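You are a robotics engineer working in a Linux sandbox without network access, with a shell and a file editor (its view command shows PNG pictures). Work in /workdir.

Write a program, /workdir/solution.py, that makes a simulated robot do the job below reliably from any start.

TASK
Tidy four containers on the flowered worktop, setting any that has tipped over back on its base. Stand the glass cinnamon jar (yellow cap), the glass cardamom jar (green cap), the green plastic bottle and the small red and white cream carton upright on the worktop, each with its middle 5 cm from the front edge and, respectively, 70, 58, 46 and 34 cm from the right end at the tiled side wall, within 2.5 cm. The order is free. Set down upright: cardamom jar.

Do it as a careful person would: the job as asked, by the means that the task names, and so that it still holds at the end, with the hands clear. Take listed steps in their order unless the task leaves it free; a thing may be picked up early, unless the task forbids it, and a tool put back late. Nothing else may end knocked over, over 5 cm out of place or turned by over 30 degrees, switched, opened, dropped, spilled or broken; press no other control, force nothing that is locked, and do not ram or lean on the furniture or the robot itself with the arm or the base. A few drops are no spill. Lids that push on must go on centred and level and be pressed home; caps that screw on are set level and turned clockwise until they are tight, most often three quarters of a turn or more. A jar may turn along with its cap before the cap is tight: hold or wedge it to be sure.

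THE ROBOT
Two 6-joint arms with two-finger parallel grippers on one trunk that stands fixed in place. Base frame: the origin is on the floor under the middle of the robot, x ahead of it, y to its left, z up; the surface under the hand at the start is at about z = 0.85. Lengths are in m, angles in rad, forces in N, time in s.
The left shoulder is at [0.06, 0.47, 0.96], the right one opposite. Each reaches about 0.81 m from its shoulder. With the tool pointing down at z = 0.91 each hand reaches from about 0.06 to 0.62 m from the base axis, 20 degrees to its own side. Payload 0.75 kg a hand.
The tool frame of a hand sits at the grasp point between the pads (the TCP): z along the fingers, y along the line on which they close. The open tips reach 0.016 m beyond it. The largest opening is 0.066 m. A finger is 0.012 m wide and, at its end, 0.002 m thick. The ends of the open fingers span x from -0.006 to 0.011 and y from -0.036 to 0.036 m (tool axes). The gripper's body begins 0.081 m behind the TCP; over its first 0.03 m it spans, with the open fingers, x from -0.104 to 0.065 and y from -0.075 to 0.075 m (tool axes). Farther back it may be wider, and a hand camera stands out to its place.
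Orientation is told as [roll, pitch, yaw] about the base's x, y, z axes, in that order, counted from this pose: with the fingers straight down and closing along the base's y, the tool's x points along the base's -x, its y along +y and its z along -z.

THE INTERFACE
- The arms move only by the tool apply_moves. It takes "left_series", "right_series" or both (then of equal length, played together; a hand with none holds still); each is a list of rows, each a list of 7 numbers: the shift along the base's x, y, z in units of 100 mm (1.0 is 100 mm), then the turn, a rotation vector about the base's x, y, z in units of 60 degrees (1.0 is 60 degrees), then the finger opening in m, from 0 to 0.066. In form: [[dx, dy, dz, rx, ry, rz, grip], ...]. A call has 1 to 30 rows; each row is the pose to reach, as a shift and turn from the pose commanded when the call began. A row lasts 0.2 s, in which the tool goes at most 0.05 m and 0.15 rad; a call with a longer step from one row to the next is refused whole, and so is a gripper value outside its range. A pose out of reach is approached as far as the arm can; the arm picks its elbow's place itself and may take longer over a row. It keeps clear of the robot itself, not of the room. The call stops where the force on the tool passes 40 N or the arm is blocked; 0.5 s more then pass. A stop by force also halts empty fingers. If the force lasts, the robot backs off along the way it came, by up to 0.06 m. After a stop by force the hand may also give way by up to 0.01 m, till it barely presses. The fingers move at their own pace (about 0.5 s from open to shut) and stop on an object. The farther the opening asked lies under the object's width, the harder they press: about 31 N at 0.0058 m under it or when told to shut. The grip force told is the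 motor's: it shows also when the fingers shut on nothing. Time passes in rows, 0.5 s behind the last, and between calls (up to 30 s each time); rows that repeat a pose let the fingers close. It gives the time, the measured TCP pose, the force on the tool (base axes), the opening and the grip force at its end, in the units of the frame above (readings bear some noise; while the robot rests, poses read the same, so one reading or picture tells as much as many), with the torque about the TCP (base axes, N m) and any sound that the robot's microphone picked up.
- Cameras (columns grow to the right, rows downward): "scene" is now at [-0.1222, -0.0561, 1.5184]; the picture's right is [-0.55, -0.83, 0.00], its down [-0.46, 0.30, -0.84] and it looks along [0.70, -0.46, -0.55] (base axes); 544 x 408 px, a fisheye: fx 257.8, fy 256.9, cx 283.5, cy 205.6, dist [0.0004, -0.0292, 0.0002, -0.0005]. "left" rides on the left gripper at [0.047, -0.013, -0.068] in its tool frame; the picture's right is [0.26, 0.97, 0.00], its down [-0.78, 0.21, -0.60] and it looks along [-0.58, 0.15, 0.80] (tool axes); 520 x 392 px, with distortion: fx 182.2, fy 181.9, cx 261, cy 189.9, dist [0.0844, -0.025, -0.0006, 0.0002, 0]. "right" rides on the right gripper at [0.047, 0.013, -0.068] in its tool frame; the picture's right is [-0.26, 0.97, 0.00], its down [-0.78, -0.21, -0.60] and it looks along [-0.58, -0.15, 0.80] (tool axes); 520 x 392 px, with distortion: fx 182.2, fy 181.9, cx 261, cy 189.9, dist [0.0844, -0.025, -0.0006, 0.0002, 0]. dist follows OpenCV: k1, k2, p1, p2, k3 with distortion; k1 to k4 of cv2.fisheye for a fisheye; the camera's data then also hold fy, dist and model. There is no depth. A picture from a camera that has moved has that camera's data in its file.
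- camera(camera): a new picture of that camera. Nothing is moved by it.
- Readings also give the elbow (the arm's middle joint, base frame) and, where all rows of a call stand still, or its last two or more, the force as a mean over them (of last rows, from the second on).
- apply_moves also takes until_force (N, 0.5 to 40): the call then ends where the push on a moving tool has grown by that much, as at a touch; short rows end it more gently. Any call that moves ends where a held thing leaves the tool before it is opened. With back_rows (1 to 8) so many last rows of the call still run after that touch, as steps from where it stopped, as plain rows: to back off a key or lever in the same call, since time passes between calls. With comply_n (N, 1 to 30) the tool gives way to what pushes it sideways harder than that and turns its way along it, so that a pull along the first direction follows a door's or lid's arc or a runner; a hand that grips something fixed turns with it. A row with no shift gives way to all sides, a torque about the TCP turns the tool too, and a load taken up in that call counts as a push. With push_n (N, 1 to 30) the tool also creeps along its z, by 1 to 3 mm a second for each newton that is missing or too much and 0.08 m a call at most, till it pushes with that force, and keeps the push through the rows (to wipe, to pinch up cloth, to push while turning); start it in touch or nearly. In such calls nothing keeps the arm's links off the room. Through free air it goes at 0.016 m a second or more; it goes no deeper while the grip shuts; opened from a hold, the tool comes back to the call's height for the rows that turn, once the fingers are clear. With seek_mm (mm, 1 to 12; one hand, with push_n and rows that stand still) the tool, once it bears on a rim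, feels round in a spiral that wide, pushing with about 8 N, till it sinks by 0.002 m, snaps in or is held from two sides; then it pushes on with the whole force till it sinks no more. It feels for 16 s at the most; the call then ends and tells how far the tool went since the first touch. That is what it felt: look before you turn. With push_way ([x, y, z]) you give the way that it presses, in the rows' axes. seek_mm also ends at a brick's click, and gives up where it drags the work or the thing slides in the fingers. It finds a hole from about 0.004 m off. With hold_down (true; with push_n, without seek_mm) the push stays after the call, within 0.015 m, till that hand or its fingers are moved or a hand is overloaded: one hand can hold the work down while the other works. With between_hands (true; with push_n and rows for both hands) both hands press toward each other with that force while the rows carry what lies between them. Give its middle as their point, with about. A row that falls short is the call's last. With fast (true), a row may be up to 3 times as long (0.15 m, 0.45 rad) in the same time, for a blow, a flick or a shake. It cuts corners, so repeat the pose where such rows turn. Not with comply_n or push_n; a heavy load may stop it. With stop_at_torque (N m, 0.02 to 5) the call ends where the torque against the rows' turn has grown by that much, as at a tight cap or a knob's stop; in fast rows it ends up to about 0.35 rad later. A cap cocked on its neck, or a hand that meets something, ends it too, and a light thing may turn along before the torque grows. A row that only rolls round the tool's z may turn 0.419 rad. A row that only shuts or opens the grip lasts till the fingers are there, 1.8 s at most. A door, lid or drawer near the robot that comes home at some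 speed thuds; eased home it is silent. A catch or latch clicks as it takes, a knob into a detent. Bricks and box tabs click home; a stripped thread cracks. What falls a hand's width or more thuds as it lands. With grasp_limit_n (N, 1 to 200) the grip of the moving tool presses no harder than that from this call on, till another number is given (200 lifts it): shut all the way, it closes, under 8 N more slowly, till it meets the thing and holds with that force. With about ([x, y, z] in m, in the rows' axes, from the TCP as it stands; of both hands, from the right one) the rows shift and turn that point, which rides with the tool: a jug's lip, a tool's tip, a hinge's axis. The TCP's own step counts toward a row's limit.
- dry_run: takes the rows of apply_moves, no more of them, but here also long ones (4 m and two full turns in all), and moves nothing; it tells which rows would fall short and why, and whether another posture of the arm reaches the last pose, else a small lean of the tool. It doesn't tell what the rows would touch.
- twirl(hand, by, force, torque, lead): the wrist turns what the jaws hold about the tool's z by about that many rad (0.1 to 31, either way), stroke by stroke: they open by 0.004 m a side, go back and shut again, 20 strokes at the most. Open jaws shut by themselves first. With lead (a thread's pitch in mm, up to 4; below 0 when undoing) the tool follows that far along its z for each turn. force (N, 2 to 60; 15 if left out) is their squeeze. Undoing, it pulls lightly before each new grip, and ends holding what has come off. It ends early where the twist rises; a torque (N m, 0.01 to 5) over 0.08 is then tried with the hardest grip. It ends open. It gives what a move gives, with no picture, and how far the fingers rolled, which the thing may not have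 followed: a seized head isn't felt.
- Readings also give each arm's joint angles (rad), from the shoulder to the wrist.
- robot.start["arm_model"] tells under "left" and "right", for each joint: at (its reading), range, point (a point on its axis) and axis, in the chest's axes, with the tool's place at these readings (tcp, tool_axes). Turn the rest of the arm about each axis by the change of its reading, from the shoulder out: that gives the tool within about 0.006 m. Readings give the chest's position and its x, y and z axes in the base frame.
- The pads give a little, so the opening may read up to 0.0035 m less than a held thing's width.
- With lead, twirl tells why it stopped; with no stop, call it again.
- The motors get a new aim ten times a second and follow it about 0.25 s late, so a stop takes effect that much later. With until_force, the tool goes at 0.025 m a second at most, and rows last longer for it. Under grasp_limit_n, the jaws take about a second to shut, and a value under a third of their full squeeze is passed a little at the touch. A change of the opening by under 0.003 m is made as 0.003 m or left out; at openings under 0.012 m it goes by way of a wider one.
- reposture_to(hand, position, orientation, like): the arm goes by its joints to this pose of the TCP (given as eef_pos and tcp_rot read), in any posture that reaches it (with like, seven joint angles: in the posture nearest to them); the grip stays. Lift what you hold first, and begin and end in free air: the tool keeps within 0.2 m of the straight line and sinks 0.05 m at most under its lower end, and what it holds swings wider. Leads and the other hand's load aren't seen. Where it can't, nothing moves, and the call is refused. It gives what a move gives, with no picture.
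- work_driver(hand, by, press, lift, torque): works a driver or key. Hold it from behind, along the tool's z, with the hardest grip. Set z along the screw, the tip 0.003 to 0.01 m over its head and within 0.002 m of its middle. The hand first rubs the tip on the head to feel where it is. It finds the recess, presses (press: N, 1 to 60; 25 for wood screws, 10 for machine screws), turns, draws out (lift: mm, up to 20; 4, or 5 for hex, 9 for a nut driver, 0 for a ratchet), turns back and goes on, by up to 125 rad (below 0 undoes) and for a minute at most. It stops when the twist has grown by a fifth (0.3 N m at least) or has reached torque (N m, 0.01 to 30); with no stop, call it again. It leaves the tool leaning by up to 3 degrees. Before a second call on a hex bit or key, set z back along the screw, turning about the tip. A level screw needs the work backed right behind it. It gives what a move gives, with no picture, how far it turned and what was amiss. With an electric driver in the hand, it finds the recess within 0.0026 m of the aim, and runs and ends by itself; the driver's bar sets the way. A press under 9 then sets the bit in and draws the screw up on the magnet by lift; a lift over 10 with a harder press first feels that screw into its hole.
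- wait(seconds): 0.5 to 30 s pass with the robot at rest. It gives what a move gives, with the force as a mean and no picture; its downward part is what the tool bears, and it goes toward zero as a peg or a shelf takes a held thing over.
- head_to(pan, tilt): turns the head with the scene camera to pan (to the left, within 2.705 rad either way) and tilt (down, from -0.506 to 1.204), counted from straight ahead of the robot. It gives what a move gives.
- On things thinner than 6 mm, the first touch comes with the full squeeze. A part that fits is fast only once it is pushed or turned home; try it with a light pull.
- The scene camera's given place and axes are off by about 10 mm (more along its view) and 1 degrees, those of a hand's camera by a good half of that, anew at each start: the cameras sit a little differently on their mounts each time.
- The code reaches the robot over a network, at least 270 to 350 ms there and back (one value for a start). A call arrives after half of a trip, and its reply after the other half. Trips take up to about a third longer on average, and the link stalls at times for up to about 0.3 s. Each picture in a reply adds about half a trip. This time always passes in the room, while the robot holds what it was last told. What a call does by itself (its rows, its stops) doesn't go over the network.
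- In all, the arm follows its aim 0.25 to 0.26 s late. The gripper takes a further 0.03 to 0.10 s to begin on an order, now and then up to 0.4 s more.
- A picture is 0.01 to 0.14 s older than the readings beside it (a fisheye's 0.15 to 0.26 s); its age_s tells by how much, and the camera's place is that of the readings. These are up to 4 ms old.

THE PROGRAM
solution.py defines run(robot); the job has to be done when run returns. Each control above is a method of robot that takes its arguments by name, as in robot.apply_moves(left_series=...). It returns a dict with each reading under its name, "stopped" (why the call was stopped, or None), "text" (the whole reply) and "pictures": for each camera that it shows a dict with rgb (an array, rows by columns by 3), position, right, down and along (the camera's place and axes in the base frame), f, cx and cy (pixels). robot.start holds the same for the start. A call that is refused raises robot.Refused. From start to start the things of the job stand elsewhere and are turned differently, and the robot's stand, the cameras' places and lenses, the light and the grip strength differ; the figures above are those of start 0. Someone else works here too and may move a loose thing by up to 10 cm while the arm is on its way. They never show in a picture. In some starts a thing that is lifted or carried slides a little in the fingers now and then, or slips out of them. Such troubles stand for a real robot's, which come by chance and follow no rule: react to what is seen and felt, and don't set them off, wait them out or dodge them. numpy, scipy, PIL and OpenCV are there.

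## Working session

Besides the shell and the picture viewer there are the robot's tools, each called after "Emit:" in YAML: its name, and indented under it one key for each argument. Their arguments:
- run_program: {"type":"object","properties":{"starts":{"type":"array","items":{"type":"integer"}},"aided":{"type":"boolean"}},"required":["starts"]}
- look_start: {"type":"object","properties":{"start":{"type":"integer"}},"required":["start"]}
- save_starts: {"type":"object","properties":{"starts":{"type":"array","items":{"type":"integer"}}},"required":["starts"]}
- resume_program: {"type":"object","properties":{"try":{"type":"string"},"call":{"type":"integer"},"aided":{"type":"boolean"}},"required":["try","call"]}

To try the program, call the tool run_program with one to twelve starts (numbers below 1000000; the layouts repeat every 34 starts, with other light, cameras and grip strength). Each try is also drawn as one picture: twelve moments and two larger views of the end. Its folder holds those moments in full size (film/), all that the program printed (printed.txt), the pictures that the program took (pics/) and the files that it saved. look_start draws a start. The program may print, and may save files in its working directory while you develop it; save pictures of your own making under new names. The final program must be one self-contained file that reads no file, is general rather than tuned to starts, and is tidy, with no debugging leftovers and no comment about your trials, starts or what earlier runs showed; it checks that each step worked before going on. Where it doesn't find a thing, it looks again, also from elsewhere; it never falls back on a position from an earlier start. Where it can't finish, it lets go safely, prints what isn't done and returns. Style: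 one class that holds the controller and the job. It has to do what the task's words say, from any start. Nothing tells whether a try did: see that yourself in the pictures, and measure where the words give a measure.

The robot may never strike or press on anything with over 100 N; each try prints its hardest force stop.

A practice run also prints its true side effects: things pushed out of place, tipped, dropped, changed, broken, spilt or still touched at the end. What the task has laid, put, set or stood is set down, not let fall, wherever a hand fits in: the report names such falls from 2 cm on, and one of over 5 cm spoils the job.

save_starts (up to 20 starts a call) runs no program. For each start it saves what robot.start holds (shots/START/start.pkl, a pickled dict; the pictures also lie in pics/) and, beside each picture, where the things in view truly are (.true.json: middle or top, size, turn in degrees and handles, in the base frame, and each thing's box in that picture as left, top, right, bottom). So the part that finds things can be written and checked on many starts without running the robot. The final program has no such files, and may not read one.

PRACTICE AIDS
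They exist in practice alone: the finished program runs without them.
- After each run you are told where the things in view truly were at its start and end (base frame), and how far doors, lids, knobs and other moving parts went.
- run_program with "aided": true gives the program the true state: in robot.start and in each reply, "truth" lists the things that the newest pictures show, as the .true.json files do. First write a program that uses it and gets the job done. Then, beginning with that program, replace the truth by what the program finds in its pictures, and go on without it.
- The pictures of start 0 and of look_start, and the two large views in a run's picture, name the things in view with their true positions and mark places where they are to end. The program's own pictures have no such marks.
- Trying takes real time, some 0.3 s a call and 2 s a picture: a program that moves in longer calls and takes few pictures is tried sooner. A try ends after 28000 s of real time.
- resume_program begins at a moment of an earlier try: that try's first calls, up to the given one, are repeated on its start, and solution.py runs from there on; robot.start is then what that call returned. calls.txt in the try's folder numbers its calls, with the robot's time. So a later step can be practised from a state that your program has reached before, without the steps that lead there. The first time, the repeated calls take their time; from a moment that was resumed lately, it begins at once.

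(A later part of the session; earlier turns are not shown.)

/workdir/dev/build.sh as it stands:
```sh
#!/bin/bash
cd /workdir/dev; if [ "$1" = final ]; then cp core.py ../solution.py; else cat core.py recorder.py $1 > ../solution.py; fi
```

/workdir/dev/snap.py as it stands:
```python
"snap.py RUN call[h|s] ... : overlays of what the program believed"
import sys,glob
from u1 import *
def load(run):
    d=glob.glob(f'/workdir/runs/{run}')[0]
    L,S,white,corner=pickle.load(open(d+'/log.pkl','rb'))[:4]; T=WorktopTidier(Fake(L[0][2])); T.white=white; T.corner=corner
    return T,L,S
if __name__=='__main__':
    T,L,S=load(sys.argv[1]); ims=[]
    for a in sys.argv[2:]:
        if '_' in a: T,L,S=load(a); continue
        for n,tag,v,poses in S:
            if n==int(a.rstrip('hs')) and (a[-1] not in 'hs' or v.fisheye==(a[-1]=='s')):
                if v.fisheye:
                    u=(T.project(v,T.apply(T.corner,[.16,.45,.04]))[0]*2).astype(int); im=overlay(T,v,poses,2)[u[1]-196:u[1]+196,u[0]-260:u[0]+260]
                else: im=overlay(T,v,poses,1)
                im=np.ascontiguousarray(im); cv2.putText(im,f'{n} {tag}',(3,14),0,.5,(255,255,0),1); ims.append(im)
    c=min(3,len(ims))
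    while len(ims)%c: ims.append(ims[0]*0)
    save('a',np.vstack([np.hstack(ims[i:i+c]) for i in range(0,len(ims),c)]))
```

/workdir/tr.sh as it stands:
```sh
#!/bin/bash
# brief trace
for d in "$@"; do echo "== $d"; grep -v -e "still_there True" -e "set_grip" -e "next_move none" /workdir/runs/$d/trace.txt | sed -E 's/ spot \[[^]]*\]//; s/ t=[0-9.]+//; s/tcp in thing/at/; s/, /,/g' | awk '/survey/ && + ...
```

```bash
cd /workdir; dev/build.sh; python3 -c "import ast;ast.parse(open('solution.py').read())"; cp dev/core.py dev/core_v2.py; cat dev/p.txt | sort -n | awk 'NR<=36' | cut -c1-120; df -h /workdir | tail -1; du -sh runs
```

```text
0 L0 cinL45:0.2 carR45:0.3 greR45:1.3 creR75:1.2 cpu1
1 L1 cinL45:0.2 carR45:0.3 greR45:0.5 creR0:0.2 cpu0
2 L2 cinL45:0.2 carR45:0.3 greR45:0.5 creR0:0.2 cpu1
3 L3 cinL40:0.4 carR45:0.2 greR45:0.9 creR0:0.2 cpu1
4 L4 cinL40:0.4 carR45:0.2 greR45:0.9 creR0:0.2 cpu1
5 L5 cinL45:0.2 carR45:0.3 greR45:0.5 creR20:0.2 cpu0
6 L6 cinL40:0.5 carR45:0.6 greR45:0.7 creR0:0.2 cpu1
7 L7 cinL40:0.5 carR45:0.6 greR45:0.7 creR0:0.2 cpu1
8 L8 cinL45:0.2 carR45:0.3 greR45:0.5 creR0:0.2 cpu1
9 L9 cinL45:0.2 carR45:0.3 greR45:0.5 creR0:0.2 cpu1
10 L10 cinL40:0.5 carR45:0.6 greR45:3.1 creR0:0.2 cpu72
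11 L11 cinL45:0.8 carR45:0.4 greR45:0.8 creR20:0.2 cpu1
12 L12 cinL45:0.2 carR45:0.3 greR45:0.5 creR0:0.2 cpu1
13 L13 cinL45:0.2 carR45:0.3 greR45:0.5 creR0:0.2 cpu1
14 L14 cinL45:0.8 carR45:0.4 greR45:0.8 creR0:0.2 cpu1
15 L15 cinL40:0.5 carR45:0.6 greR45:0.7 creR0:0.2 cpu1
16 L16 cinL40:0.5 carR45:0.6 greR45:0.7 creR0:0.2 cpu1
17 L17 cinL45:0.2 carR45:0.3 greR45:0.5 creR0:0.2 cpu1
18 L18 cinL45:0.2 carR45:0.3 greR45:0.5 creR0:0.2 cpu1
19 L19 cinL45:0.2 carR45:0.3 greR45:0.5 creR0:0.2 cpu1
20 L20 cinL40:0.5 carR45:0.6 greR45:2.1 creR20:0.2 cpu9
21 L21 cinL45:0.2 carR45:0.3 greR45:0.5 creR0:0.3 cpu1
22 L22 cinL45:0.2 carR45:0.3 greR45:2.8 creR0:0.2 cpu22
23 L23 cinL45:0.2 carR45:0.3 greR45:0.5 creR20:0.2 cpu1
24 L24 cinL45:0.2 carR45:0.3 greR45:0.5 creR0:0.2 cpu1
25 L25 cinL45:0.2 carR45:0.3 greR45:0.5 creR0:0.3 cpu1
26 L26 cinL45:0.2 carR45:0.3 greR45:0.5 creR0:0.2 cpu1
27 L27 cinL45:0.2 carR45:0.3 greR45:1.7 creR0:0.2 cpu6
28 L28 cinL40:0.5 carR45:0.6 greR45:1.1 creR0:0.2 cpu2
29 L29 cinL45:0.2 carR45:0.3 greR45:0.5 creR0:0.2 cpu1
30 L30 cinL45:0.2 carR45:0.3 greR45:0.5 creR20:0.2 cpu1
31 L31 cinL45:0.2 carR45:0.3 greR45:0.8 creR0:0.2 cpu1
32 L32 cinL45:0.2 carR45:0.3 greR45:0.5 creR0:0.2 cpu1
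33 L33 cinL40:0.4 carR45:0.2 greR45:0.9 creR0:0.2 cpu1
34 L34 cinL45:0.2 carR45:0.3 greR45:0.6 creR75:1.5 cpu1
35 L68 cinL45:0.2 carR45:0.3 greR45:1.3 creR75:1.4 cpu2
/dev/vda        252G  2.9G   79G   4% /
798M	runs
```

Emit:
run_program:
  starts: [102,103,104,106,107,108,112,124]

```text
start 102: the program ran to its end; ended at 496 s after 213 calls; force stops 0; side effects: washing up liquid was dropped, not set down; picture: runs/009_start102/film.png
truly, at the start (base frame, m): spice jar middle [0.361, 0.102, 0.872], turned -90.0 degrees; front worktop top [0.345, 0.3, 0.85], turned -90.0 degrees; cardamom jar middle [0.36, -0.052, 0.872], turned -90.0 degrees; washing-up liquid middle [0.366, -0.183, 0.875], turned -97.0 degrees; single cream carton middle [0.351, -0.282, 0.878], turned -118.0 degrees; lid middle [0.294, -0.253, 0.877], turned -118.0 degrees; lid middle [0.317, 0.102, 0.872], turned -90.0 degrees; lid middle [0.315, -0.052, 0.872], turned -90.0 degrees; pitted date middle [0.44, 0.13, 0.858], turned 0.0 degrees; pitted date middle [0.44, -0.04, 0.858], turned 0.0 degrees; pitted date middle [0.521, -0.24, 0.858], turned 4.0 degrees; blender speed dial middle [0.517, 0.271, 0.89], turned to 0.0 degrees (shut 0.0, open 100.0); blender cord middle [0.598, -0.232, 0.863]; blender jar middle [0.587, 0.32, 1.068], turned -90.0 degrees; blender lid middle [0.588, 0.319, 1.17], turned -90.0 degrees; lid shutter middle [0.604, 0.324, 1.181], slid to 0.0 (shut 0.0, open 0.014)
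truly, at the end (base frame, m): spice jar middle [0.27, 0.081, 0.9], turned -149.0 degrees; front worktop top [0.345, 0.3, 0.85], turned -90.0 degrees; cardamom jar middle [0.274, -0.039, 0.9], turned -152.0 degrees; washing-up liquid middle [0.366, -0.166, 0.875], turned -115.0 degrees; single cream carton middle [0.272, -0.279, 0.916], turned -122.0 degrees; blender lid middle [0.588, 0.319, 1.17], turned -90.0 degrees; lid shutter middle [0.604, 0.324, 1.181], slid to 0.0 (shut 0.0, open 0.014); lid middle [0.272, -0.279, 0.981], turned -122.0 degrees; blender plug middle [0.58, -0.608, 1.02], turned -180.0 degrees; blender jar middle [0.587, 0.32, 1.068], turned -90.0 degrees
truly, parts that move: blender speed dial turns from 0 (shut) to 100 (open) degrees: 0 at the start, 0 to 0 on the way, 0 at the end; lid shutter slides from 0 (shut) to 14 (open) mm: 0 at the start, 0 to 0 on the way, 0 at the end; microwave power dial turns from 0 (shut) to 180 (open) degrees: 180 at the start, 180 to 180 on the way, 180 at the end; microwave timer dial turns from 0 (shut) to 300 (open) degrees: 0 at the start, 0 to 0 on the way, 0 at the end; right cupboard door turns from 0 (shut) to 108 (open) degrees: 0 at the start, 0 to 0 on the way, 0 at the end; microwave door turns from 0 (shut) to 100 (open) degrees: 0 at the start, 0 to 0 on the way, 0 at the end; narrow cupboard door turns from 0 (shut) to 108 (open) degrees: 0 at the start, 0 to 0 on the way, 0 at the end
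Not done: the green bottle is not upright.
Done: the cream carton stands 0.3 cm from its place.
Done: the cinnamon jar stands 0.2 cm from its place.
Done: the cardamom jar stands 0.5 cm from its place.

start 103: the program ran to its end; ended at 325 s after 145 calls; force stops 0; side effects: none; picture: runs/009_start103/film.png
truly, at the start (base frame, m): spice jar middle [0.361, 0.102, 0.872], turned -90.0 degrees; front worktop top [0.345, 0.3, 0.85], turned -90.0 degrees; cardamom jar middle [0.36, -0.052, 0.872], turned -90.0 degrees; washing-up liquid middle [0.378, -0.241, 0.875], turned -90.0 degrees; single cream carton middle [0.435, -0.46, 0.916], turned 48.0 degrees; blender lid middle [0.588, 0.318, 1.17], turned -90.0 degrees; blender jar middle [0.588, 0.319, 1.068], turned -90.0 degrees; lid shutter middle [0.604, 0.324, 1.181], slid to 0.0 (shut 0.0, open 0.014); plastic milk jug middle [0.561, 0.605, 0.925], turned 120.0 degrees; pitted date middle [0.521, -0.24, 0.858], turned 0.0 degrees; blender base middle [0.588, 0.319, 0.919], turned -90.0 degrees; blender speed dial middle [0.517, 0.271, 0.89], turned to 0.0 degrees (shut 0.0, open 100.0); blender plug middle [0.58, -0.608, 1.02], turned 180.0 degrees; blender cord middle [0.598, -0.232, 0.863]; tall glass middle [0.54, 0.73, 0.918], turned -90.0 degrees; microwave power dial middle [0.723, -0.301, 1.034], turned to 180.0 degrees (shut 0.0, open 180.0)
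truly, at the end (base frame, m): spice jar middle [0.272, 0.079, 0.9], turned -149.0 degrees; front worktop top [0.345, 0.3, 0.85], turned -90.0 degrees; cardamom jar middle [0.268, -0.038, 0.9], turned -151.0 degrees; washing-up liquid middle [0.266, -0.154, 0.962], turned -138.0 degrees; single cream carton middle [0.271, -0.28, 0.916], turned 49.0 degrees; blender lid middle [0.588, 0.318, 1.17], turned -90.0 degrees; lid shutter middle [0.604, 0.324, 1.181], slid to 0.0 (shut 0.0, open 0.014); lid middle [0.271, -0.28, 0.981], turned 49.0 degrees; blender plug middle [0.58, -0.608, 1.02], turned 180.0 degrees; blender jar middle [0.588, 0.319, 1.068], turned -90.0 degrees
truly, parts that move: lid shutter slides from 0 (shut) to 14 (open) mm: 0 at the start, 0 to 0 on the way, 0 at the end; blender speed dial turns from 0 (shut) to 100 (open) degrees: 0 at the start, 0 to 0 on the way, 0 at the end; microwave power dial turns from 0 (shut) to 180 (open) degrees: 180 at the start, 180 to 180 on the way, 180 at the end; microwave timer dial turns from 0 (shut) to 300 (open) degrees: 0 at the start, 0 to 0 on the way, 0 at the end; microwave door turns from 0 (shut) to 100 (open) degrees: 0 at the start, 0 to 0 on the way, 0 at the end; right cupboard door turns from 0 (shut) to 108 (open) degrees: 0 at the start, 0 to 0 on the way, 0 at the end; narrow cupboard door turns from 0 (shut) to 108 (open) degrees: 0 at the start, 0 to 0 on the way, 0 at the end
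Done: the green bottle stands 0.6 cm from its place.
Done: the cream carton stands 0.3 cm from its place.
Done: the cinnamon jar stands 0.3 cm from its place.
Done: the cardamom jar stands 0.4 cm from its place.

start 104: the program ran to its end; ended at 336 s after 146 calls; force stops 0; side effects: none; picture: runs/009_start104/film.png
truly, at the start (base frame, m): spice jar middle [0.361, 0.102, 0.872], turned -90.0 degrees; front worktop top [0.345, 0.3, 0.85], turned -90.0 degrees; cardamom jar middle [0.36, -0.052, 0.872], turned -90.0 degrees; washing-up liquid middle [0.378, -0.241, 0.875], turned -90.0 degrees; single cream carton middle [0.417, -0.378, 0.916], turned 8.0 degrees; lid middle [0.315, -0.052, 0.872], turned -90.0 degrees; lid middle [0.317, 0.102, 0.872], turned -90.0 degrees; lid middle [0.417, -0.378, 0.981], turned 8.0 degrees; pitted date middle [0.44, -0.04, 0.858], turned 0.0 degrees; pitted date middle [0.44, 0.13, 0.858], turned 0.0 degrees; pitted date middle [0.521, -0.24, 0.858], turned 0.0 degrees; blender speed dial middle [0.517, 0.271, 0.89], turned to 0.0 degrees (shut 0.0, open 100.0); blender jar middle [0.588, 0.319, 1.068], turned -90.0 degrees; blender lid middle [0.588, 0.318, 1.17], turned -90.0 degrees; blender cord middle [0.598, -0.232, 0.863]; blender plug middle [0.58, -0.608, 1.02], turned 180.0 degrees
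truly, at the end (base frame, m): spice jar middle [0.271, 0.082, 0.9], turned -148.0 degrees; front worktop top [0.345, 0.3, 0.85], turned -90.0 degrees; cardamom jar middle [0.27, -0.039, 0.9], turned -156.0 degrees; washing-up liquid middle [0.27, -0.158, 0.962], turned -142.0 degrees; single cream carton middle [0.274, -0.277, 0.916], turned 9.0 degrees; blender lid middle [0.588, 0.318, 1.17], turned -90.0 degrees; lid shutter middle [0.604, 0.324, 1.181], slid to 0.0 (shut 0.0, open 0.014); lid middle [0.274, -0.277, 0.981], turned 9.0 degrees; blender plug middle [0.58, -0.608, 1.02], turned 180.0 degrees; blender jar middle [0.588, 0.319, 1.068], turned -90.0 degrees
truly, parts that move: blender speed dial turns from 0 (shut) to 100 (open) degrees: 0 at the start, 0 to 0 on the way, 0 at the end; lid shutter slides from 0 (shut) to 14 (open) mm: 0 at the start, 0 to 0 on the way, 0 at the end; microwave power dial turns from 0 (shut) to 180 (open) degrees: 180 at the start, 180 to 180 on the way, 180 at the end; microwave timer dial turns from 0 (shut) to 300 (open) degrees: 0 at the start, 0 to 0 on the way, 0 at the end; microwave door turns from 0 (shut) to 100 (open) degrees: 0 at the start, 0 to 0 on the way, 0 at the end; right cupboard door turns from 0 (shut) to 108 (open) degrees: 0 at the start, 0 to 0 on the way, 0 at the end; narrow cupboard door turns from 0 (shut) to 108 (open) degrees: 0 at the start, 0 to 0 on the way, 0 at the end
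Done: the green bottle stands 0.1 cm from its place.
Done: the cream carton stands 0.1 cm from its place.
Done: the cinnamon jar stands 0.1 cm from its place.
Done: the cardamom jar stands 0.3 cm from its place.

start 106: the program ran to its end; ended at 328 s after 147 calls; force stops 0; side effects: none; picture: runs/009_start106/film.png
truly, at the start (base frame, m): spice jar middle [0.361, 0.052, 0.872], turned -90.0 degrees; front worktop top [0.345, 0.25, 0.85], turned -90.0 degrees; cardamom jar middle [0.36, -0.102, 0.872], turned -90.0 degrees; washing-up liquid middle [0.378, -0.291, 0.875], turned -90.0 degrees; single cream carton middle [0.459, -0.491, 0.916], turned -62.0 degrees; lid middle [0.459, -0.491, 0.981], turned -62.0 degrees; blender lid middle [0.588, 0.268, 1.17], turned -90.0 degrees; lid shutter middle [0.604, 0.274, 1.181], slid to 0.0 (shut 0.0, open 0.014); plastic milk jug middle [0.561, 0.555, 0.925], turned 120.0 degrees; blender jar middle [0.588, 0.269, 1.068], turned -90.0 degrees; lid middle [0.315, -0.102, 0.872], turned -90.0 degrees; tall glass middle [0.54, 0.68, 0.918], turned -90.0 degrees; blender speed dial middle [0.517, 0.221, 0.89], turned to 0.0 degrees (shut 0.0, open 100.0); pitted date middle [0.521, -0.29, 0.858], turned 0.0 degrees; blender base middle [0.588, 0.269, 0.919], turned -90.0 degrees; pitted date middle [0.44, -0.09, 0.858], turned 0.0 degrees
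truly, at the end (base frame, m): spice jar middle [0.273, 0.029, 0.9], turned -132.0 degrees; front worktop top [0.345, 0.25, 0.85], turned -90.0 degrees; cardamom jar middle [0.271, -0.091, 0.9], turned -135.0 degrees; washing-up liquid middle [0.267, -0.207, 0.963], turned -140.0 degrees; single cream carton middle [0.271, -0.328, 0.916], turned -62.0 degrees; blender lid middle [0.588, 0.268, 1.17], turned -90.0 degrees; lid middle [0.271, -0.328, 0.981], turned -62.0 degrees; lid shutter middle [0.604, 0.274, 1.181], slid to 0.0 (shut 0.0, open 0.014)
truly, parts that move: lid shutter slides from 0 (shut) to 14 (open) mm: 0 at the start, 0 to 0 on the way, 0 at the end; blender speed dial turns from 0 (shut) to 100 (open) degrees: 0 at the start, 0 to 0 on the way, 0 at the end; microwave power dial turns from 0 (shut) to 180 (open) degrees: 180 at the start, 180 to 180 on the way, 180 at the end; microwave timer dial turns from 0 (shut) to 300 (open) degrees: 0 at the start, 0 to 0 on the way, 0 at the end; microwave door turns from 0 (shut) to 100 (open) degrees: 0 at the start, 0 to 0 on the way, 0 at the end; right cupboard door turns from 0 (shut) to 108 (open) degrees: 0 at the start, 0 to 0 on the way, 0 at the end; narrow cupboard door turns from 0 (shut) to 108 (open) degrees: 0 at the start, 0 to 0 on the way, 0 at the end
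Done: the green bottle stands 0.3 cm from its place.
Done: the cream carton stands 0.3 cm from its place.
Done: the cinnamon jar stands 0.4 cm from its place.
Done: the cardamom jar stands 0.3 cm from its place.

start 107: the program ran to its end; ended at 338 s after 148 calls; force stops 0; side effects: none; picture: runs/009_start107/film.png
truly, at the start (base frame, m): spice jar middle [0.361, 0.102, 0.872], turned -90.0 degrees; front worktop top [0.345, 0.3, 0.85], turned -90.0 degrees; cardamom jar middle [0.36, -0.052, 0.872], turned -90.0 degrees; washing-up liquid middle [0.378, -0.241, 0.875], turned -90.0 degrees; single cream carton middle [0.44, -0.38, 0.916], turned -112.0 degrees; lid middle [0.317, 0.102, 0.872], turned -90.0 degrees; lid middle [0.315, -0.052, 0.872], turned -90.0 degrees; lid middle [0.44, -0.38, 0.981], turned -112.0 degrees; pitted date middle [0.44, -0.04, 0.858], turned 0.0 degrees; pitted date middle [0.44, 0.13, 0.858], turned 0.0 degrees; blender speed dial middle [0.517, 0.271, 0.89], turned to 0.0 degrees (shut 0.0, open 100.0); pitted date middle [0.521, -0.24, 0.858], turned 0.0 degrees; blender jar middle [0.587, 0.32, 1.068], turned -90.0 degrees; blender lid middle [0.588, 0.319, 1.17], turned -90.0 degrees; blender cord middle [0.598, -0.232, 0.863]; lid shutter middle [0.604, 0.324, 1.181], slid to 0.0 (shut 0.0, open 0.014)
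truly, at the end (base frame, m): spice jar middle [0.275, 0.082, 0.9], turned -149.0 degrees; front worktop top [0.345, 0.3, 0.85], turned -90.0 degrees; cardamom jar middle [0.272, -0.04, 0.9], turned -151.0 degrees; washing-up liquid middle [0.266, -0.16, 0.963], turned -141.0 degrees; single cream carton middle [0.267, -0.276, 0.916], turned -111.0 degrees; blender lid middle [0.588, 0.319, 1.17], turned -90.0 degrees; lid shutter middle [0.604, 0.324, 1.181], slid to 0.0 (shut 0.0, open 0.014); lid middle [0.267, -0.276, 0.981], turned -111.0 degrees; blender plug middle [0.58, -0.608, 1.02], turned -180.0 degrees; blender jar middle [0.587, 0.32, 1.068], turned -90.0 degrees
truly, parts that move: blender speed dial turns from 0 (shut) to 100 (open) degrees: 0 at the start, 0 to 0 on the way, 0 at the end; lid shutter slides from 0 (shut) to 14 (open) mm: 0 at the start, 0 to 0 on the way, 0 at the end; microwave power dial turns from 0 (shut) to 180 (open) degrees: 180 at the start, 180 to 180 on the way, 180 at the end; microwave timer dial turns from 0 (shut) to 300 (open) degrees: 0 at the start, 0 to 0 on the way, 0 at the end; right cupboard door turns from 0 (shut) to 108 (open) degrees: 0 at the start, 0 to 0 on the way, 0 at the end; microwave door turns from 0 (shut) to 100 (open) degrees: 0 at the start, 0 to 0 on the way, 0 at the end; narrow cupboard door turns from 0 (shut) to 108 (open) degrees: 0 at the start, 0 to 0 on the way, 0 at the end
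Done: the green bottle stands 0.4 cm from its place.
Done: the cream carton stands 0.5 cm from its place.
Done: the cinnamon jar stands 0.4 cm from its place.
Done: the cardamom jar stands 0.2 cm from its place.

start 108: the program ran to its end; ended at 331 s after 151 calls; force stops 0; side effects: none; picture: runs/009_start108/film.png
truly, at the start (base frame, m): spice jar middle [0.411, 0.102, 0.872], turned -90.0 degrees; front worktop top [0.395, 0.3, 0.85], turned -90.0 degrees; cardamom jar middle [0.41, -0.052, 0.872], turned -90.0 degrees; washing-up liquid middle [0.428, -0.241, 0.875], turned -90.0 degrees; single cream carton middle [0.491, -0.466, 0.916], turned -141.0 degrees; lid middle [0.365, -0.052, 0.872], turned -90.0 degrees; lid middle [0.367, 0.102, 0.872], turned -90.0 degrees; pitted date middle [0.49, -0.04, 0.858], turned 0.0 degrees; lid middle [0.491, -0.466, 0.981], turned -141.0 degrees; pitted date middle [0.49, 0.13, 0.858], turned 0.0 degrees; pitted date middle [0.571, -0.24, 0.858], turned 0.0 degrees; blender speed dial middle [0.567, 0.271, 0.89], turned to 0.0 degrees (shut 0.0, open 100.0); blender cord middle [0.648, -0.232, 0.863]
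truly, at the end (base frame, m): spice jar middle [0.322, 0.082, 0.9], turned -136.0 degrees; front worktop top [0.395, 0.3, 0.85], turned -90.0 degrees; cardamom jar middle [0.322, -0.043, 0.9], turned -167.0 degrees; washing-up liquid middle [0.317, -0.158, 0.962], turned -137.0 degrees; single cream carton middle [0.323, -0.277, 0.916], turned -140.0 degrees; blender lid middle [0.638, 0.318, 1.17], turned -90.0 degrees; lid middle [0.323, -0.277, 0.981], turned -140.0 degrees; lid shutter middle [0.654, 0.324, 1.181], slid to 0.0 (shut 0.0, open 0.014)
truly, parts that move: blender speed dial turns from 0 (shut) to 100 (open) degrees: 0 at the start, 0 to 0 on the way, 0 at the end; lid shutter slides from 0 (shut) to 14 (open) mm: 0 at the start, 0 to 0 on the way, 0 at the end; microwave power dial turns from 0 (shut) to 180 (open) degrees: 180 at the start, 180 to 180 on the way, 180 at the end; microwave timer dial turns from 0 (shut) to 300 (open) degrees: 0 at the start, 0 to 0 on the way, 0 at the end; right cupboard door turns from 0 (shut) to 108 (open) degrees: 0 at the start, 0 to 0 on the way, 0 at the end; microwave door turns from 0 (shut) to 100 (open) degrees: 0 at the start, 0 to 0 on the way, 0 at the end; narrow cupboard door turns from 0 (shut) to 108 (open) degrees: 0 at the start, 0 to 0 on the way, 0 at the end
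Done: the green bottle stands 0.3 cm from its place.
Done: the cream carton stands 0.2 cm from its place.
Done: the cinnamon jar stands 0.2 cm from its place.
Done: the cardamom jar stands 0.5 cm from its place.

start 112: the program ran to its end; ended at 497 s after 195 calls; force stops 0; side effects: none; picture: runs/009_start112/film.png
truly, at the start (base frame, m): spice jar middle [0.411, 0.102, 0.872], turned -90.0 degrees; front worktop top [0.395, 0.3, 0.85], turned -90.0 degrees; cardamom jar middle [0.41, -0.052, 0.872], turned -90.0 degrees; washing-up liquid middle [0.428, -0.241, 0.875], turned -90.0 degrees; single cream carton middle [0.466, -0.309, 0.916], turned 3.0 degrees; lid middle [0.367, 0.102, 0.872], turned -90.0 degrees; lid middle [0.466, -0.309, 0.981], turned 3.0 degrees; lid middle [0.365, -0.052, 0.872], turned -90.0 degrees; pitted date middle [0.49, 0.13, 0.858], turned 0.0 degrees; pitted date middle [0.49, -0.04, 0.858], turned 0.0 degrees; blender speed dial middle [0.567, 0.271, 0.89], turned to 0.0 degrees (shut 0.0, open 100.0); blender cord middle [0.648, -0.232, 0.863]; blender jar middle [0.637, 0.32, 1.068], turned -90.0 degrees; blender lid middle [0.638, 0.319, 1.17], turned -90.0 degrees
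truly, at the end (base frame, m): spice jar middle [0.324, 0.081, 0.9], turned -133.0 degrees; front worktop top [0.395, 0.3, 0.85], turned -90.0 degrees; cardamom jar middle [0.321, -0.04, 0.9], turned -165.0 degrees; washing-up liquid middle [0.315, -0.16, 0.963], turned -141.0 degrees; single cream carton middle [0.324, -0.276, 0.916], turned 3.0 degrees; blender lid middle [0.638, 0.319, 1.17], turned -90.0 degrees; lid middle [0.324, -0.276, 0.981], turned 3.0 degrees; lid shutter middle [0.654, 0.324, 1.181], slid to 0.0 (shut 0.0, open 0.014)
truly, parts that move: blender speed dial turns from 0 (shut) to 100 (open) degrees: 0 at the start, 0 to 0 on the way, 0 at the end; lid shutter slides from 0 (shut) to 14 (open) mm: 0 at the start, 0 to 0 on the way, 0 at the end; microwave power dial turns from 0 (shut) to 180 (open) degrees: 180 at the start, 180 to 180 on the way, 180 at the end; microwave timer dial turns from 0 (shut) to 300 (open) degrees: 0 at the start, 0 to 0 on the way, 0 at the end; right cupboard door turns from 0 (shut) to 108 (open) degrees: 0 at the start, 0 to 0 on the way, 0 at the end; microwave door turns from 0 (shut) to 100 (open) degrees: 0 at the start, 0 to 0 on the way, 0 at the end; narrow cupboard door turns from 0 (shut) to 108 (open) degrees: 0 at the start, 0 to 0 on the way, 0 at the end
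Done: the green bottle stands 0.4 cm from its place.
Done: the cream carton stands 0.4 cm from its place.
Done: the cinnamon jar stands 0.5 cm from its place.
Done: the cardamom jar stands 0.2 cm from its place.

start 124: the program ran to its end; ended at 368 s after 152 calls; force stops 0; side effects: none; picture: runs/009_start124/film.png
truly, at the start (base frame, m): spice jar middle [0.361, 0.102, 0.872], turned -90.0 degrees; front worktop top [0.345, 0.3, 0.85], turned -90.0 degrees; cardamom jar middle [0.36, -0.052, 0.872], turned -90.0 degrees; washing-up liquid middle [0.38, -0.231, 0.875], turned -92.0 degrees; single cream carton middle [0.444, -0.302, 0.916], turned -98.0 degrees; lid middle [0.444, -0.302, 0.981], turned -98.0 degrees; lid middle [0.317, 0.102, 0.872], turned -90.0 degrees; lid middle [0.315, -0.052, 0.872], turned -90.0 degrees; pitted date middle [0.44, 0.13, 0.858], turned 0.0 degrees; pitted date middle [0.44, -0.04, 0.858], turned 0.0 degrees; pitted date middle [0.522, -0.239, 0.858], turned 1.0 degrees; blender cord middle [0.598, -0.232, 0.863]; blender speed dial middle [0.517, 0.271, 0.89], turned to 0.0 degrees (shut 0.0, open 100.0); microwave power dial middle [0.723, -0.301, 1.034], turned to 180.0 degrees (shut 0.0, open 180.0); blender jar middle [0.588, 0.319, 1.068], turned -90.0 degrees; blender lid middle [0.588, 0.318, 1.17], turned -90.0 degrees
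truly, at the end (base frame, m): spice jar middle [0.269, 0.079, 0.9], turned -149.0 degrees; front worktop top [0.345, 0.3, 0.85], turned -90.0 degrees; cardamom jar middle [0.27, -0.037, 0.9], turned -165.0 degrees; washing-up liquid middle [0.265, -0.157, 0.962], turned -120.0 degrees; single cream carton middle [0.267, -0.277, 0.916], turned -113.0 degrees; blender lid middle [0.588, 0.318, 1.17], turned -90.0 degrees; lid shutter middle [0.604, 0.324, 1.181], slid to 0.0 (shut 0.0, open 0.014); lid middle [0.267, -0.277, 0.981], turned -113.0 degrees; blender plug middle [0.58, -0.608, 1.02], turned 180.0 degrees; blender jar middle [0.588, 0.319, 1.068], turned -90.0 degrees
truly, parts that move: blender speed dial turns from 0 (shut) to 100 (open) degrees: 0 at the start, 0 to 0 on the way, 0 at the end; microwave power dial turns from 0 (shut) to 180 (open) degrees: 180 at the start, 180 to 180 on the way, 180 at the end; lid shutter slides from 0 (shut) to 14 (open) mm: 0 at the start, 0 to 0 on the way, 0 at the end; microwave timer dial turns from 0 (shut) to 300 (open) degrees: 0 at the start, 0 to 0 on the way, 0 at the end; right cupboard door turns from 0 (shut) to 108 (open) degrees: 0 at the start, 0 to 0 on the way, 0 at the end; microwave door turns from 0 (shut) to 100 (open) degrees: 0 at the start, 0 to 0 on the way, 0 at the end; narrow cupboard door turns from 0 (shut) to 108 (open) degrees: 0 at the start, 0 to 0 on the way, 0 at the end
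Done: the green bottle stands 0.5 cm from its place.
Done: the cream carton stands 0.2 cm from its place.
Done: the cinnamon jar stands 0.2 cm from its place.
Done: the cardamom jar stands 0.1 cm from its place.
```

```bash
cd /workdir; ./tr.sh 009_start102 009_start112
```

```text
== 009_start102
[12] measure_worktop True [220,-617] 0 mount [6,1,7,0,0,-12] cpu 3
[27] calibrate_hand right [0.96,0.94,0.95,0.92] resid 0.7 mm 3 mrad 
[40] calibrate_hand left [0.96,0.92,0.95,0.93] resid 0.9 mm 4 mrad 
[41] next_move cinnamon jar left cost 0.36 lean 45 
[57] check_hold cinnamon [269,85,905] y-74 t0 e153 e7 at [1,5,58] lean 45 w 0.041 
[63] set_down 11:-1 -0:4 -1:8 -1:8 -1:11 
[67] survey cinnamon [271,82,900] y-74 t0 e7 
[67] next_move cardamom jar right cost 0.60 lean 45 
[86] check_hold cardamom [265,-35,905] y-120 t2 e53 e7 at [0,6,63] lean 46 w 0.0425 
[93] set_down 9:-5 3:7 3:9 3:10 2:13 2:16 
[97] survey cardamom [275,-39,900] y31 t0 e7 
[97] next_move green bottle right cost 0.55 lean 45 
[109]   !! apply_moves ['stopped in row 17 (right hand): the held thing left the tool; the commanded pose is now the measured one']
[109] carry FAILED 
[139] survey green [367,-164,875] y-115 t90 e18 cpu 9
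[139] next_move cream carton right cost 0.45 lean 55 
[151]   !! apply_moves ['stopped in row 19 (right hand): the held thing left the tool; the commanded pose is now the measured one']
[155] check_hold cream [360,-292,966] y-124 t18 e1 e3 at [-3,-36,59] lean 30 w 0.0 
[156] carry FAILED 
[187] survey cream [325,-266,878] y-124 t90 e7 cpu 7
[187] next_move cream carton right cost 0.38 lean 45 
[203] check_hold cream [267,-278,919] y-122 t2 e277 e11 at [-1,5,93] lean 43 w 0.0538 
[209] set_down 7:-6 3:3 0:3 -1:3 -2:10 
[213] survey cream [273,-278,916] y-122 t0 e11 
[213] end t 495.2 cpu 42
== 009_start112
[12] measure_worktop True [269,-618] 0 mount [-2,6,13,-18,14,4] cpu 3
[27] calibrate_hand right [0.94,0.93,0.95,0.93] resid 0.7 mm 4 mrad 
[40] calibrate_hand left [0.96,0.93,0.94,0.94] resid 0.9 mm 3 mrad 
[41] next_move cinnamon jar left cost 0.49 lean 40 
[58] check_hold cinnamon [317,82,905] y-58 t0 e167 e5 at [2,4,60] lean 40 w 0.0413 
[64] set_down 9:-4 2:5 -0:3 -2:7 -2:9 
[68] survey cinnamon [324,82,900] y-58 t0 e7 
[68] next_move cardamom jar right cost 0.88 lean 45 
[85] check_hold cardamom [319,-39,907] y-134 t1 e105 e6 at [0,4,58] lean 45 w 0.0416 
[94] set_down 8:-5 3:4 0:5 -2:4 -3:4 -3:6 -3:9 -3:11 
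[98] survey cardamom [320,-40,900] y30 t0 e6 
[98] next_move cream carton right cost 2.93 lean 0 cpu 60
[109] replan_carry NONE cpu 20
[109] carry FAILED cpu 20
[113] set_down -0:6 -0:4 -0:9 -0:13 
[144] survey  cpu 8
[144] next_move green bottle right cost 3.02 lean 45 cpu 71
[161] check_hold green [318,-163,964] y-135 t2 e161 e23 at [0,3,206] lean 45 w 0.0301 
[166] set_down 6:-7 1:1 1:3 0:7 
[170] survey green [315,-159,962] y-144 t0 e22 
[170] next_move cream carton right cost 0.19 lean 0 
[185] check_hold cream [317,-280,923] y3 t1 e135 e4 at [2,-1,94] lean 1 w 0.0538 
[191] set_down 10:-7 1:4 -1:5 -2:8 -4:14 
[195] survey cream [322,-275,916] y2 t0 e7 
[195] end t 496.4 cpu 187
```

View /workdir/runs/009_start102/film.png

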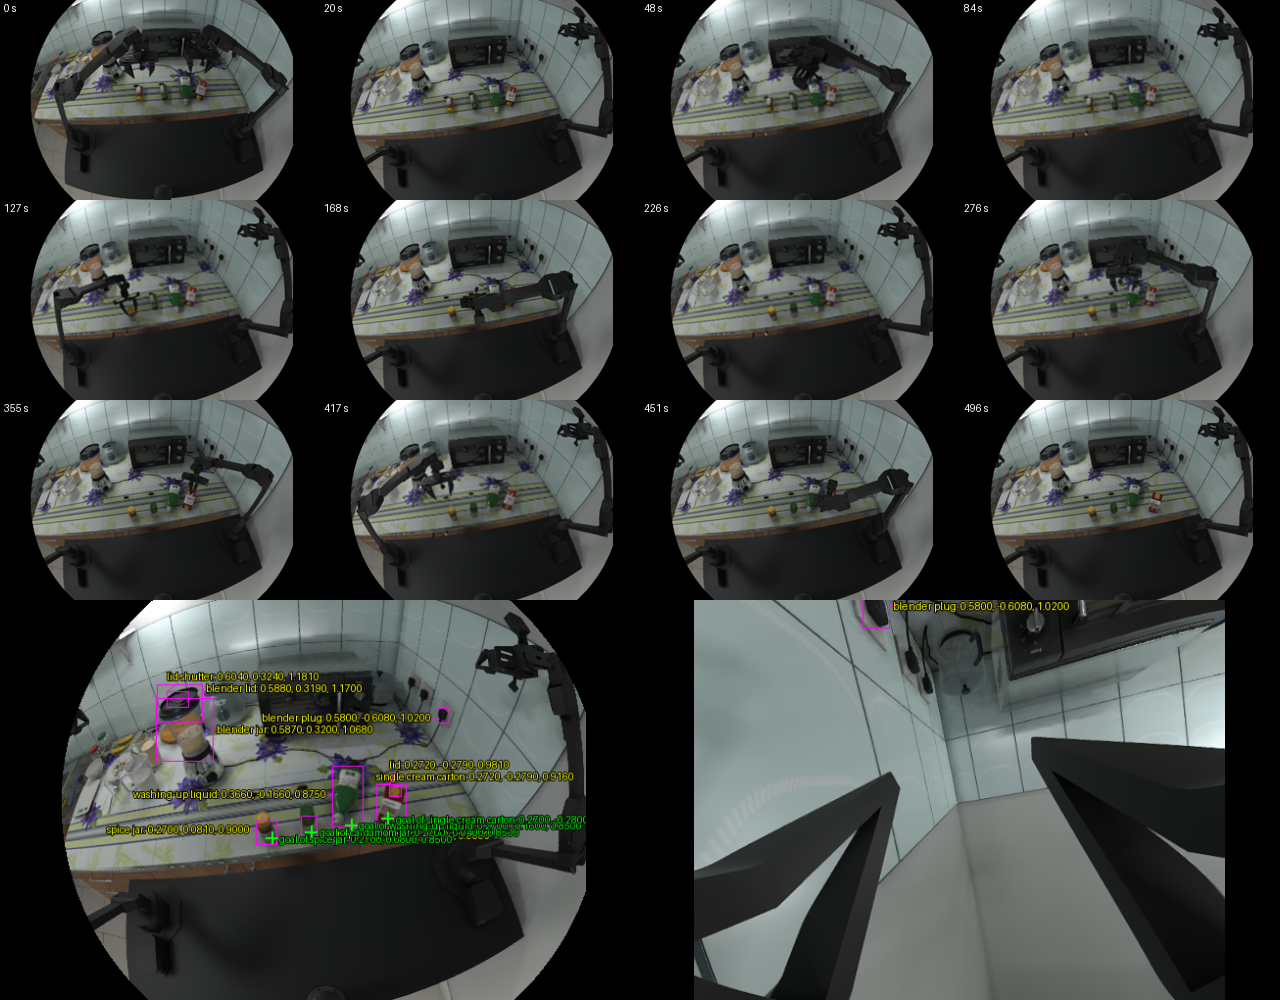

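```bash
cd /workdir/dev; cat calls.py; python3 calls.py 009_start102 104 112; python3 calls.py 009_start102 146 157; grep -e "still_there" -e set_grip ../runs/009_start102/trace.txt | cut -c1-150; cat ../runs/009_start102/printed.txt; ls ../runs/009_start102
```

```text
from snap import *
T,L,S=load(sys.argv[1])
for i in range(int(sys.argv[2]),int(sys.argv[3])+1):
    n,k,o=L[i]
    for s in ('left','right'):
        if s+'_series' in k: print(i,s[0],len(k[s+'_series']),np.round(np.array(k[s+'_series'][-1][:3])*100,1),o[s+'_eef_pos'],o[s+'_ft_force'],o[s+'_gripper_width'],o[s+'_gripper_force'])
107 r 11 [ 16.9  -2.8 -41.5] [0.2852, -0.1802, 0.88] [-1.1, 2.6, 5.6] 0.0659 0.2
108 r 4 [0. 0. 0.] [0.2853, -0.1803, 0.8793] [-1.8, -4.5, 5.3] 0.03 28.7
109 r 28 [ 88.8  23.4 180.8] [0.327, -0.1476, 1.0121] [2.6, 3.6, 1.8] 0.0 23.0
110 r 4 [0. 0. 0.] [0.3269, -0.1477, 1.012] [1.7, 2.0, 1.0] 0.0659 0.0
111 r 18 [ -21.3 -322.3  326.6] [0.3114, -0.4712, 1.3388] [2.6, 2.5, -7.8] 0.0659 0.1
149 r 11 [ 13.3  -8.2 -43. ] [0.3358, -0.2812, 0.8792] [1.0, 2.9, 4.6] 0.0659 0.0
150 r 4 [0. 0. 0.] [0.336, -0.2815, 0.8791] [-1.9, -1.6, 5.5] 0.0538 13.2
151 r 23 [-0.7  7.5 74.9] [0.3335, -0.2754, 0.9491] [1.0, -0.5, -0.8] 0.0215 0.1
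156 r 16 [-94.8  19.1 -17.8] [0.2415, -0.2564, 0.9289] [12.1, 6.5, -4.3] 0.0 0.2
157 r 4 [0. 0. 0.] [0.2414, -0.2563, 0.9291] [-1.9, -1.8, -1.1] 0.0659 0.0
[46] still_there True cinnamon [362,104,871] y-89 t90 e21 e2 
[50] still_there True cinnamon [364,104,871] y-89 t90 e42 e-0 
[52] set_grip 0.041 28.6 N 
[64] set_grip 0.0659 0.2 N 
[73] still_there True cardamom [359,-52,871] y-90 t90 e24 e0 
[79] still_there True cardamom [359,-52,871] y-90 t90 e28 e0 
[81] set_grip 0.0425 28.9 N 
[94] set_grip 0.0659 0.1 N 
[102] still_there True green [369,-185,875] y-99 t90 e12 e11 
[106] still_there True green [370,-185,875] y-98 t90 e10 e11 
[108] set_grip 0.03 28.7 N 
[110] set_grip 0.0659 0.0 N 
[144] still_there True cream [353,-280,878] y-117 t90 e18 e2 
[148] still_there True cream [353,-282,878] y-117 t90 e43 e2 
[150] set_grip 0.0538 13.2 N 
[157] set_grip 0.0659 0.0 N 
[192] still_there True cream [327,-266,878] y-122 t90 e24 e2 
[196] still_there True cream [327,-266,878] y-122 t90 e56 e2 
[198] set_grip 0.0538 13.0 N 
[210] set_grip 0.0655 0.0 N 
Not done: the green bottle is not upright.
Done: the cream carton stands 0.3 cm from its place.
Done: the cinnamon jar stands 0.2 cm from its place.
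Done: the cardamom jar stands 0.5 cm from its place.
calls.txt
film
film.png
log.pkl
pics
printed.txt
solution.py
trace.txt
```

```bash
cd /workdir; grep -h "check_hold\|left the tool" runs/00[6-9]*/trace.txt | sed -E 's/\(err[^)]*\)//' | cut -c1-130 | sort -k3,3 | awk '{$1="";print}' | head -90
```

```text
 !! apply_moves ['stopped in row 17 (right hand): the held thing left the tool; the commanded pose is now the measured one'
 !! apply_moves ['stopped in row 19 (right hand): the held thing left the tool; the commanded pose is now the measured one'
 !! apply_moves ['stopped in row 20 (left hand): the held thing left the tool; the commanded pose is now the measured one']
 check_hold cardamom [318,-86,905] y-120 t1 e108 e6 tcp in thing [0, 7, 63] lean 46 w 0.0423
 check_hold cardamom [274,-38,907] y-121 t1 e130 e7 tcp in thing [-1, 1, 59] lean 40 w 0.041
 check_hold cardamom [258,-33,896] y-118 t28 e28 e2 tcp in thing [0, 25, 60] lean 72 w 0.0406
 check_hold cardamom [269, -90, 908] y-101 t2 e100 e3 tcp in thing [0, 5, 59] lean 47 w 0.0422
 check_hold cardamom [318,-35,905] y-134 t1 e88 e3 tcp in thing [-1, 7, 60] lean 45 w 0.0422
 check_hold cardamom [318,-42,907] y-120 t1 e116 e5 tcp in thing [-1, 2, 56] lean 45 w 0.0407
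 check_hold cardamom [270,-89,905] y-104 t1 e84 e7 tcp in thing [1, 3, 58] lean 45 w 0.0413
 check_hold cardamom [272,-36,909] y-120 t0 e112 e7 tcp in thing [1, 3, 60] lean 44 w 0.0413
 check_hold cardamom [272,-42,907] y-120 t1 e145 e7 tcp in thing [0, 3, 57] lean 45 w 0.0415
 check_hold cardamom [269,-40,909] y-135 t1 e177 e7 tcp in thing [0, 3, 57] lean 45 w 0.0415
 check_hold cardamom [319,-39,907] y-134 t1 e105 e6 tcp in thing [0, 4, 58] lean 45 w 0.0416
 check_hold cardamom [265,-35,905] y-120 t2 e53 e7 tcp in thing [0, 6, 63] lean 46 w 0.0425
 check_hold cardamom [269,-38,904] y-119 t1 e97 e8 tcp in thing [0, 4, 60] lean 45 w 0.0416
 check_hold cardamom [318,-37,912] y-135 t2 e42 e6 tcp in thing [0, 1, 61] lean 46 w 0.0421
 check_hold cardamom [317,-89,902] y-119 t1 e120 e6 tcp in thing [0, 6, 62] lean 44 w 0.042
 check_hold cardamom [271,-39,910] y-120 t1 e144 e7 tcp in thing [0, 1, 57] lean 45 w 0.0406
 check_hold cardamom [318,-37,905] y-134 t3 e86 e3 tcp in thing [0, 6, 58] lean 47 w 0.0422
 check_hold cinnamon [326,32,904] y-144 t4 e54 e1 tcp in thing [4, 2, 65] lean 48 w 0.0409
 check_hold cinnamon [270,79,909] y-42 t1 e23 e7 tcp in thing [0, 4, 63] lean 46 w 0.0421
 check_hold cinnamon [271, 28, 919] y-56 t6 e64 e3 tcp in thing [0, 2, 57] lean 50 w 0.0403
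 check_hold cinnamon [316,80,908] y-60 t3 e95 e4 tcp in thing [-1, 9, 58] lean 48 w 0.0409
 check_hold cinnamon [322,94,912] y-44 t5 e67 e3 tcp in thing [5, -5, 52] lean 41 w 0.041
 check_hold cinnamon [269,85,912] y-74 t1 e136 e7 tcp in thing [4, 4, 59] lean 44 w 0.0409
 check_hold cinnamon [314,28,916] y-42 t22 e53 e4 tcp in thing [4, 7, 59] lean 23 w 0.0413
 check_hold cinnamon [309,34,896] y-42 t6 e51 e3 tcp in thing [11, 12, 70] lean 17 w 0.0413
 check_hold cinnamon [267,35,906] y-59 t1 e95 e8 tcp in thing [1, 6, 58] lean 45 w 0.0413
 check_hold cinnamon [268,82,906] y-75 t1 e105 e7 tcp in thing [1, 4, 61] lean 45 w 0.0409
 check_hold cinnamon [269,82,906] y-75 t1 e129 e6 tcp in thing [1, 2, 61] lean 46 w 0.041
 check_hold cinnamon [269,85,905] y-74 t0 e153 e7 tcp in thing [1, 5, 58] lean 45 w 0.041
 check_hold cinnamon [271,83,899] y-73 t1 e121 e6 tcp in thing [1, 2, 66] lean 46 w 0.041
 check_hold cinnamon [318,81,906] y-60 t2 e30 e6 tcp in thing [0, 4, 62] lean 46 w 0.041
 check_hold cinnamon [318,82,902] y-60 t1 e106 e5 tcp in thing [0, 3, 63] lean 44 w 0.041
 check_hold cinnamon [267,81,906] y-75 t2 e38 e6 tcp in thing [0, 3, 63] lean 47 w 0.0409
 check_hold cinnamon [317,82,905] y-58 t0 e167 e5 tcp in thing [2, 4, 60] lean 40 w 0.0413
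 check_hold cinnamon [319,30,911] y-45 t1 e25 e7 tcp in thing [0, 2, 62] lean 45 w 0.0409
 check_hold cinnamon [268,83,903] y-76 t1 e146 e8 tcp in thing [0, 5, 62] lean 45 w 0.0409
 check_hold cream [271,-280,925] y48 t2 e99 e9 tcp in thing [1, 1, 92] lean 2 w 0.0539
 check_hold cream [268, -330, 927] y3 t3 e98 e4 tcp in thing [0, 0, 92] lean 3 w 0.0539
 check_hold cream [270,-281,925] y8 t1 e87 e5 tcp in thing [1, 1, 92] lean 1 w 0.0536
 check_hold cream [270,-330,925] y29 t1 e133 e6 tcp in thing [0, -4, 93] lean 0 w 0.0538
 check_hold cream [272,-281,916] y69 t1 e115 e9 tcp in thing [1, 1, 101] lean 0 w 0.0536
 check_hold cream [334,-288,913] y55 t1 e58 e5 tcp in thing [1, 15, 104] lean 1 w 0.0534
 check_hold cream [317,-277,924] y39 t2 e93 e8 tcp in thing [1, -3, 92] lean 2 w 0.0536
 check_hold cream [252,-303,916] y-149 t4 e112 e1 tcp in thing [-28, -11, 94] lean 73 w 0.0539
 check_hold cream [272,-280,927] y67 t1 e122 e9 tcp in thing [0, -1, 92] lean 0 w 0.054 cpu 2
 check_hold cream [268,-279,924] y-147 t2 e103 e10 tcp in thing [0, 5, 87] lean 76 w 0.0536
 check_hold cream [321,-329,925] y24 t1 e160 e6 tcp in thing [0, 0, 93] lean 1 w 0.0536
 check_hold cream [360,-292,966] y-124 t18 e1 e3 tcp in thing [-3, -36, 59] lean 30 w 0.0
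 check_hold cream [319,-277,925] y32 t1 e104 e5 tcp in thing [0, -3, 90] lean 0 w 0.054
 check_hold cream [270,-278,914] y39 t3 e137 e7 tcp in thing [0, -5, 104] lean 23 w 0.0549
 check_hold cream [319,-280,923] y31 t1 e59 e3 tcp in thing [0, 0, 94] lean 1 w 0.0543
 check_hold cream [317,-280,923] y3 t1 e135 e4 tcp in thing [2, -1, 94] lean 1 w 0.0538
 check_hold cream [267,-278,919] y-122 t2 e277 e11 tcp in thing [-1, 5, 93] lean 43 w 0.0538
 check_hold cream [272,-278,921] y-146 t1 e109 e9 tcp in thing [0, 3, 90] lean 76 w 0.053
 check_hold cream [320,-331,926] y24 t1 e104 e3 tcp in thing [1, -3, 93] lean 1 w 0.0542
 check_hold green [310,-150,965] y-135 t10 e-2 e28 tcp in thing [-1, 4, 208] lean 34 w 0.03
 check_hold green [261, -204, 965] y-136 t8 e-2 e29 tcp in thing [0, 3, 207] lean 37 w 0.0299
 check_hold green [269,-157,965] y-136 t2 e163 e27 tcp in thing [0, 3, 208] lean 42 w 0.0301
 check_hold green [322,-159,974] y-135 t1 e-3 e22 tcp in thing [-3, 4, 206] lean 34 w 0.03
 check_hold green [270, -209, 974] y-136 t0 e-2 e22 tcp in thing [0, 2, 207] lean 37 w 0.0299
 check_hold green [256,-151,967] y-128 t11 e1 e31 tcp in thing [0, 5, 204] lean 34 w 0.0301
 check_hold green [265,-155,963] y-135 t5 e-3 e29 tcp in thing [-1, 5, 204] lean 40 w 0.0301
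 check_hold green [267,-209,964] y-136 t2 e146 e26 tcp in thing [0, 1, 209] lean 44 w 0.03
 check_hold green [268,-154,967] y-123 t6 e-1 e29 tcp in thing [1, 1, 202] lean 38 w 0.0293
 check_hold green [270,-158,962] y-135 t2 e-2 e25 tcp in thing [0, 4, 205] lean 43 w 0.0299
 check_hold green [314,-153,969] y-135 t7 e4 e30 tcp in thing [0, 0, 201] lean 37 w 0.0288
 check_hold green [314,-204,966] y-136 t7 e-2 e29 tcp in thing [0, 2, 206] lean 38 w 0.0301
 check_hold green [269,-160,964] y-128 t2 e169 e24 tcp in thing [0, -1, 207] lean 45 w 0.0301
 check_hold green [271,-157,978] y-123 t1 e-1 e26 tcp in thing [1, 1, 201] lean 38 w 0.0293
 check_hold green [275,-158,974] y-129 t2 e-2 e23 tcp in thing [-1, 4, 205] lean 36 w 0.0301
 check_hold green [320,-160,976] y-136 t0 e5 e25 tcp in thing [0, 0, 201] lean 37 w 0.0288
 check_hold green [321,-209,977] y-135 t0 e-1 e25 tcp in thing [0, 2, 206] lean 38 w 0.0301
 check_hold green [316,-154,964] y-131 t4 e161 e28 tcp in thing [0, 0, 207] lean 36 w 0.03
 check_hold green [310,-150,961] y-127 t6 e149 e26 tcp in thing [2, 6, 210] lean 39 w 0.03
 check_hold green [273,-160,965] y-132 t1 e-5 e23 tcp in thing [0, 2, 204] lean 44 w 0.03
 check_hold green [311,-218,970] y-136 t2 e164 e15 tcp in thing [-12, -1, 208] lean 42 w 0.0301
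 check_hold green [318,-163,964] y-135 t2 e161 e23 tcp in thing [0, 3, 206] lean 45 w 0.0301
 check_hold green [321,-213,967] y34 t1 e92 e24 tcp in thing [1, 1, 208] lean 0 w 0.0301
```

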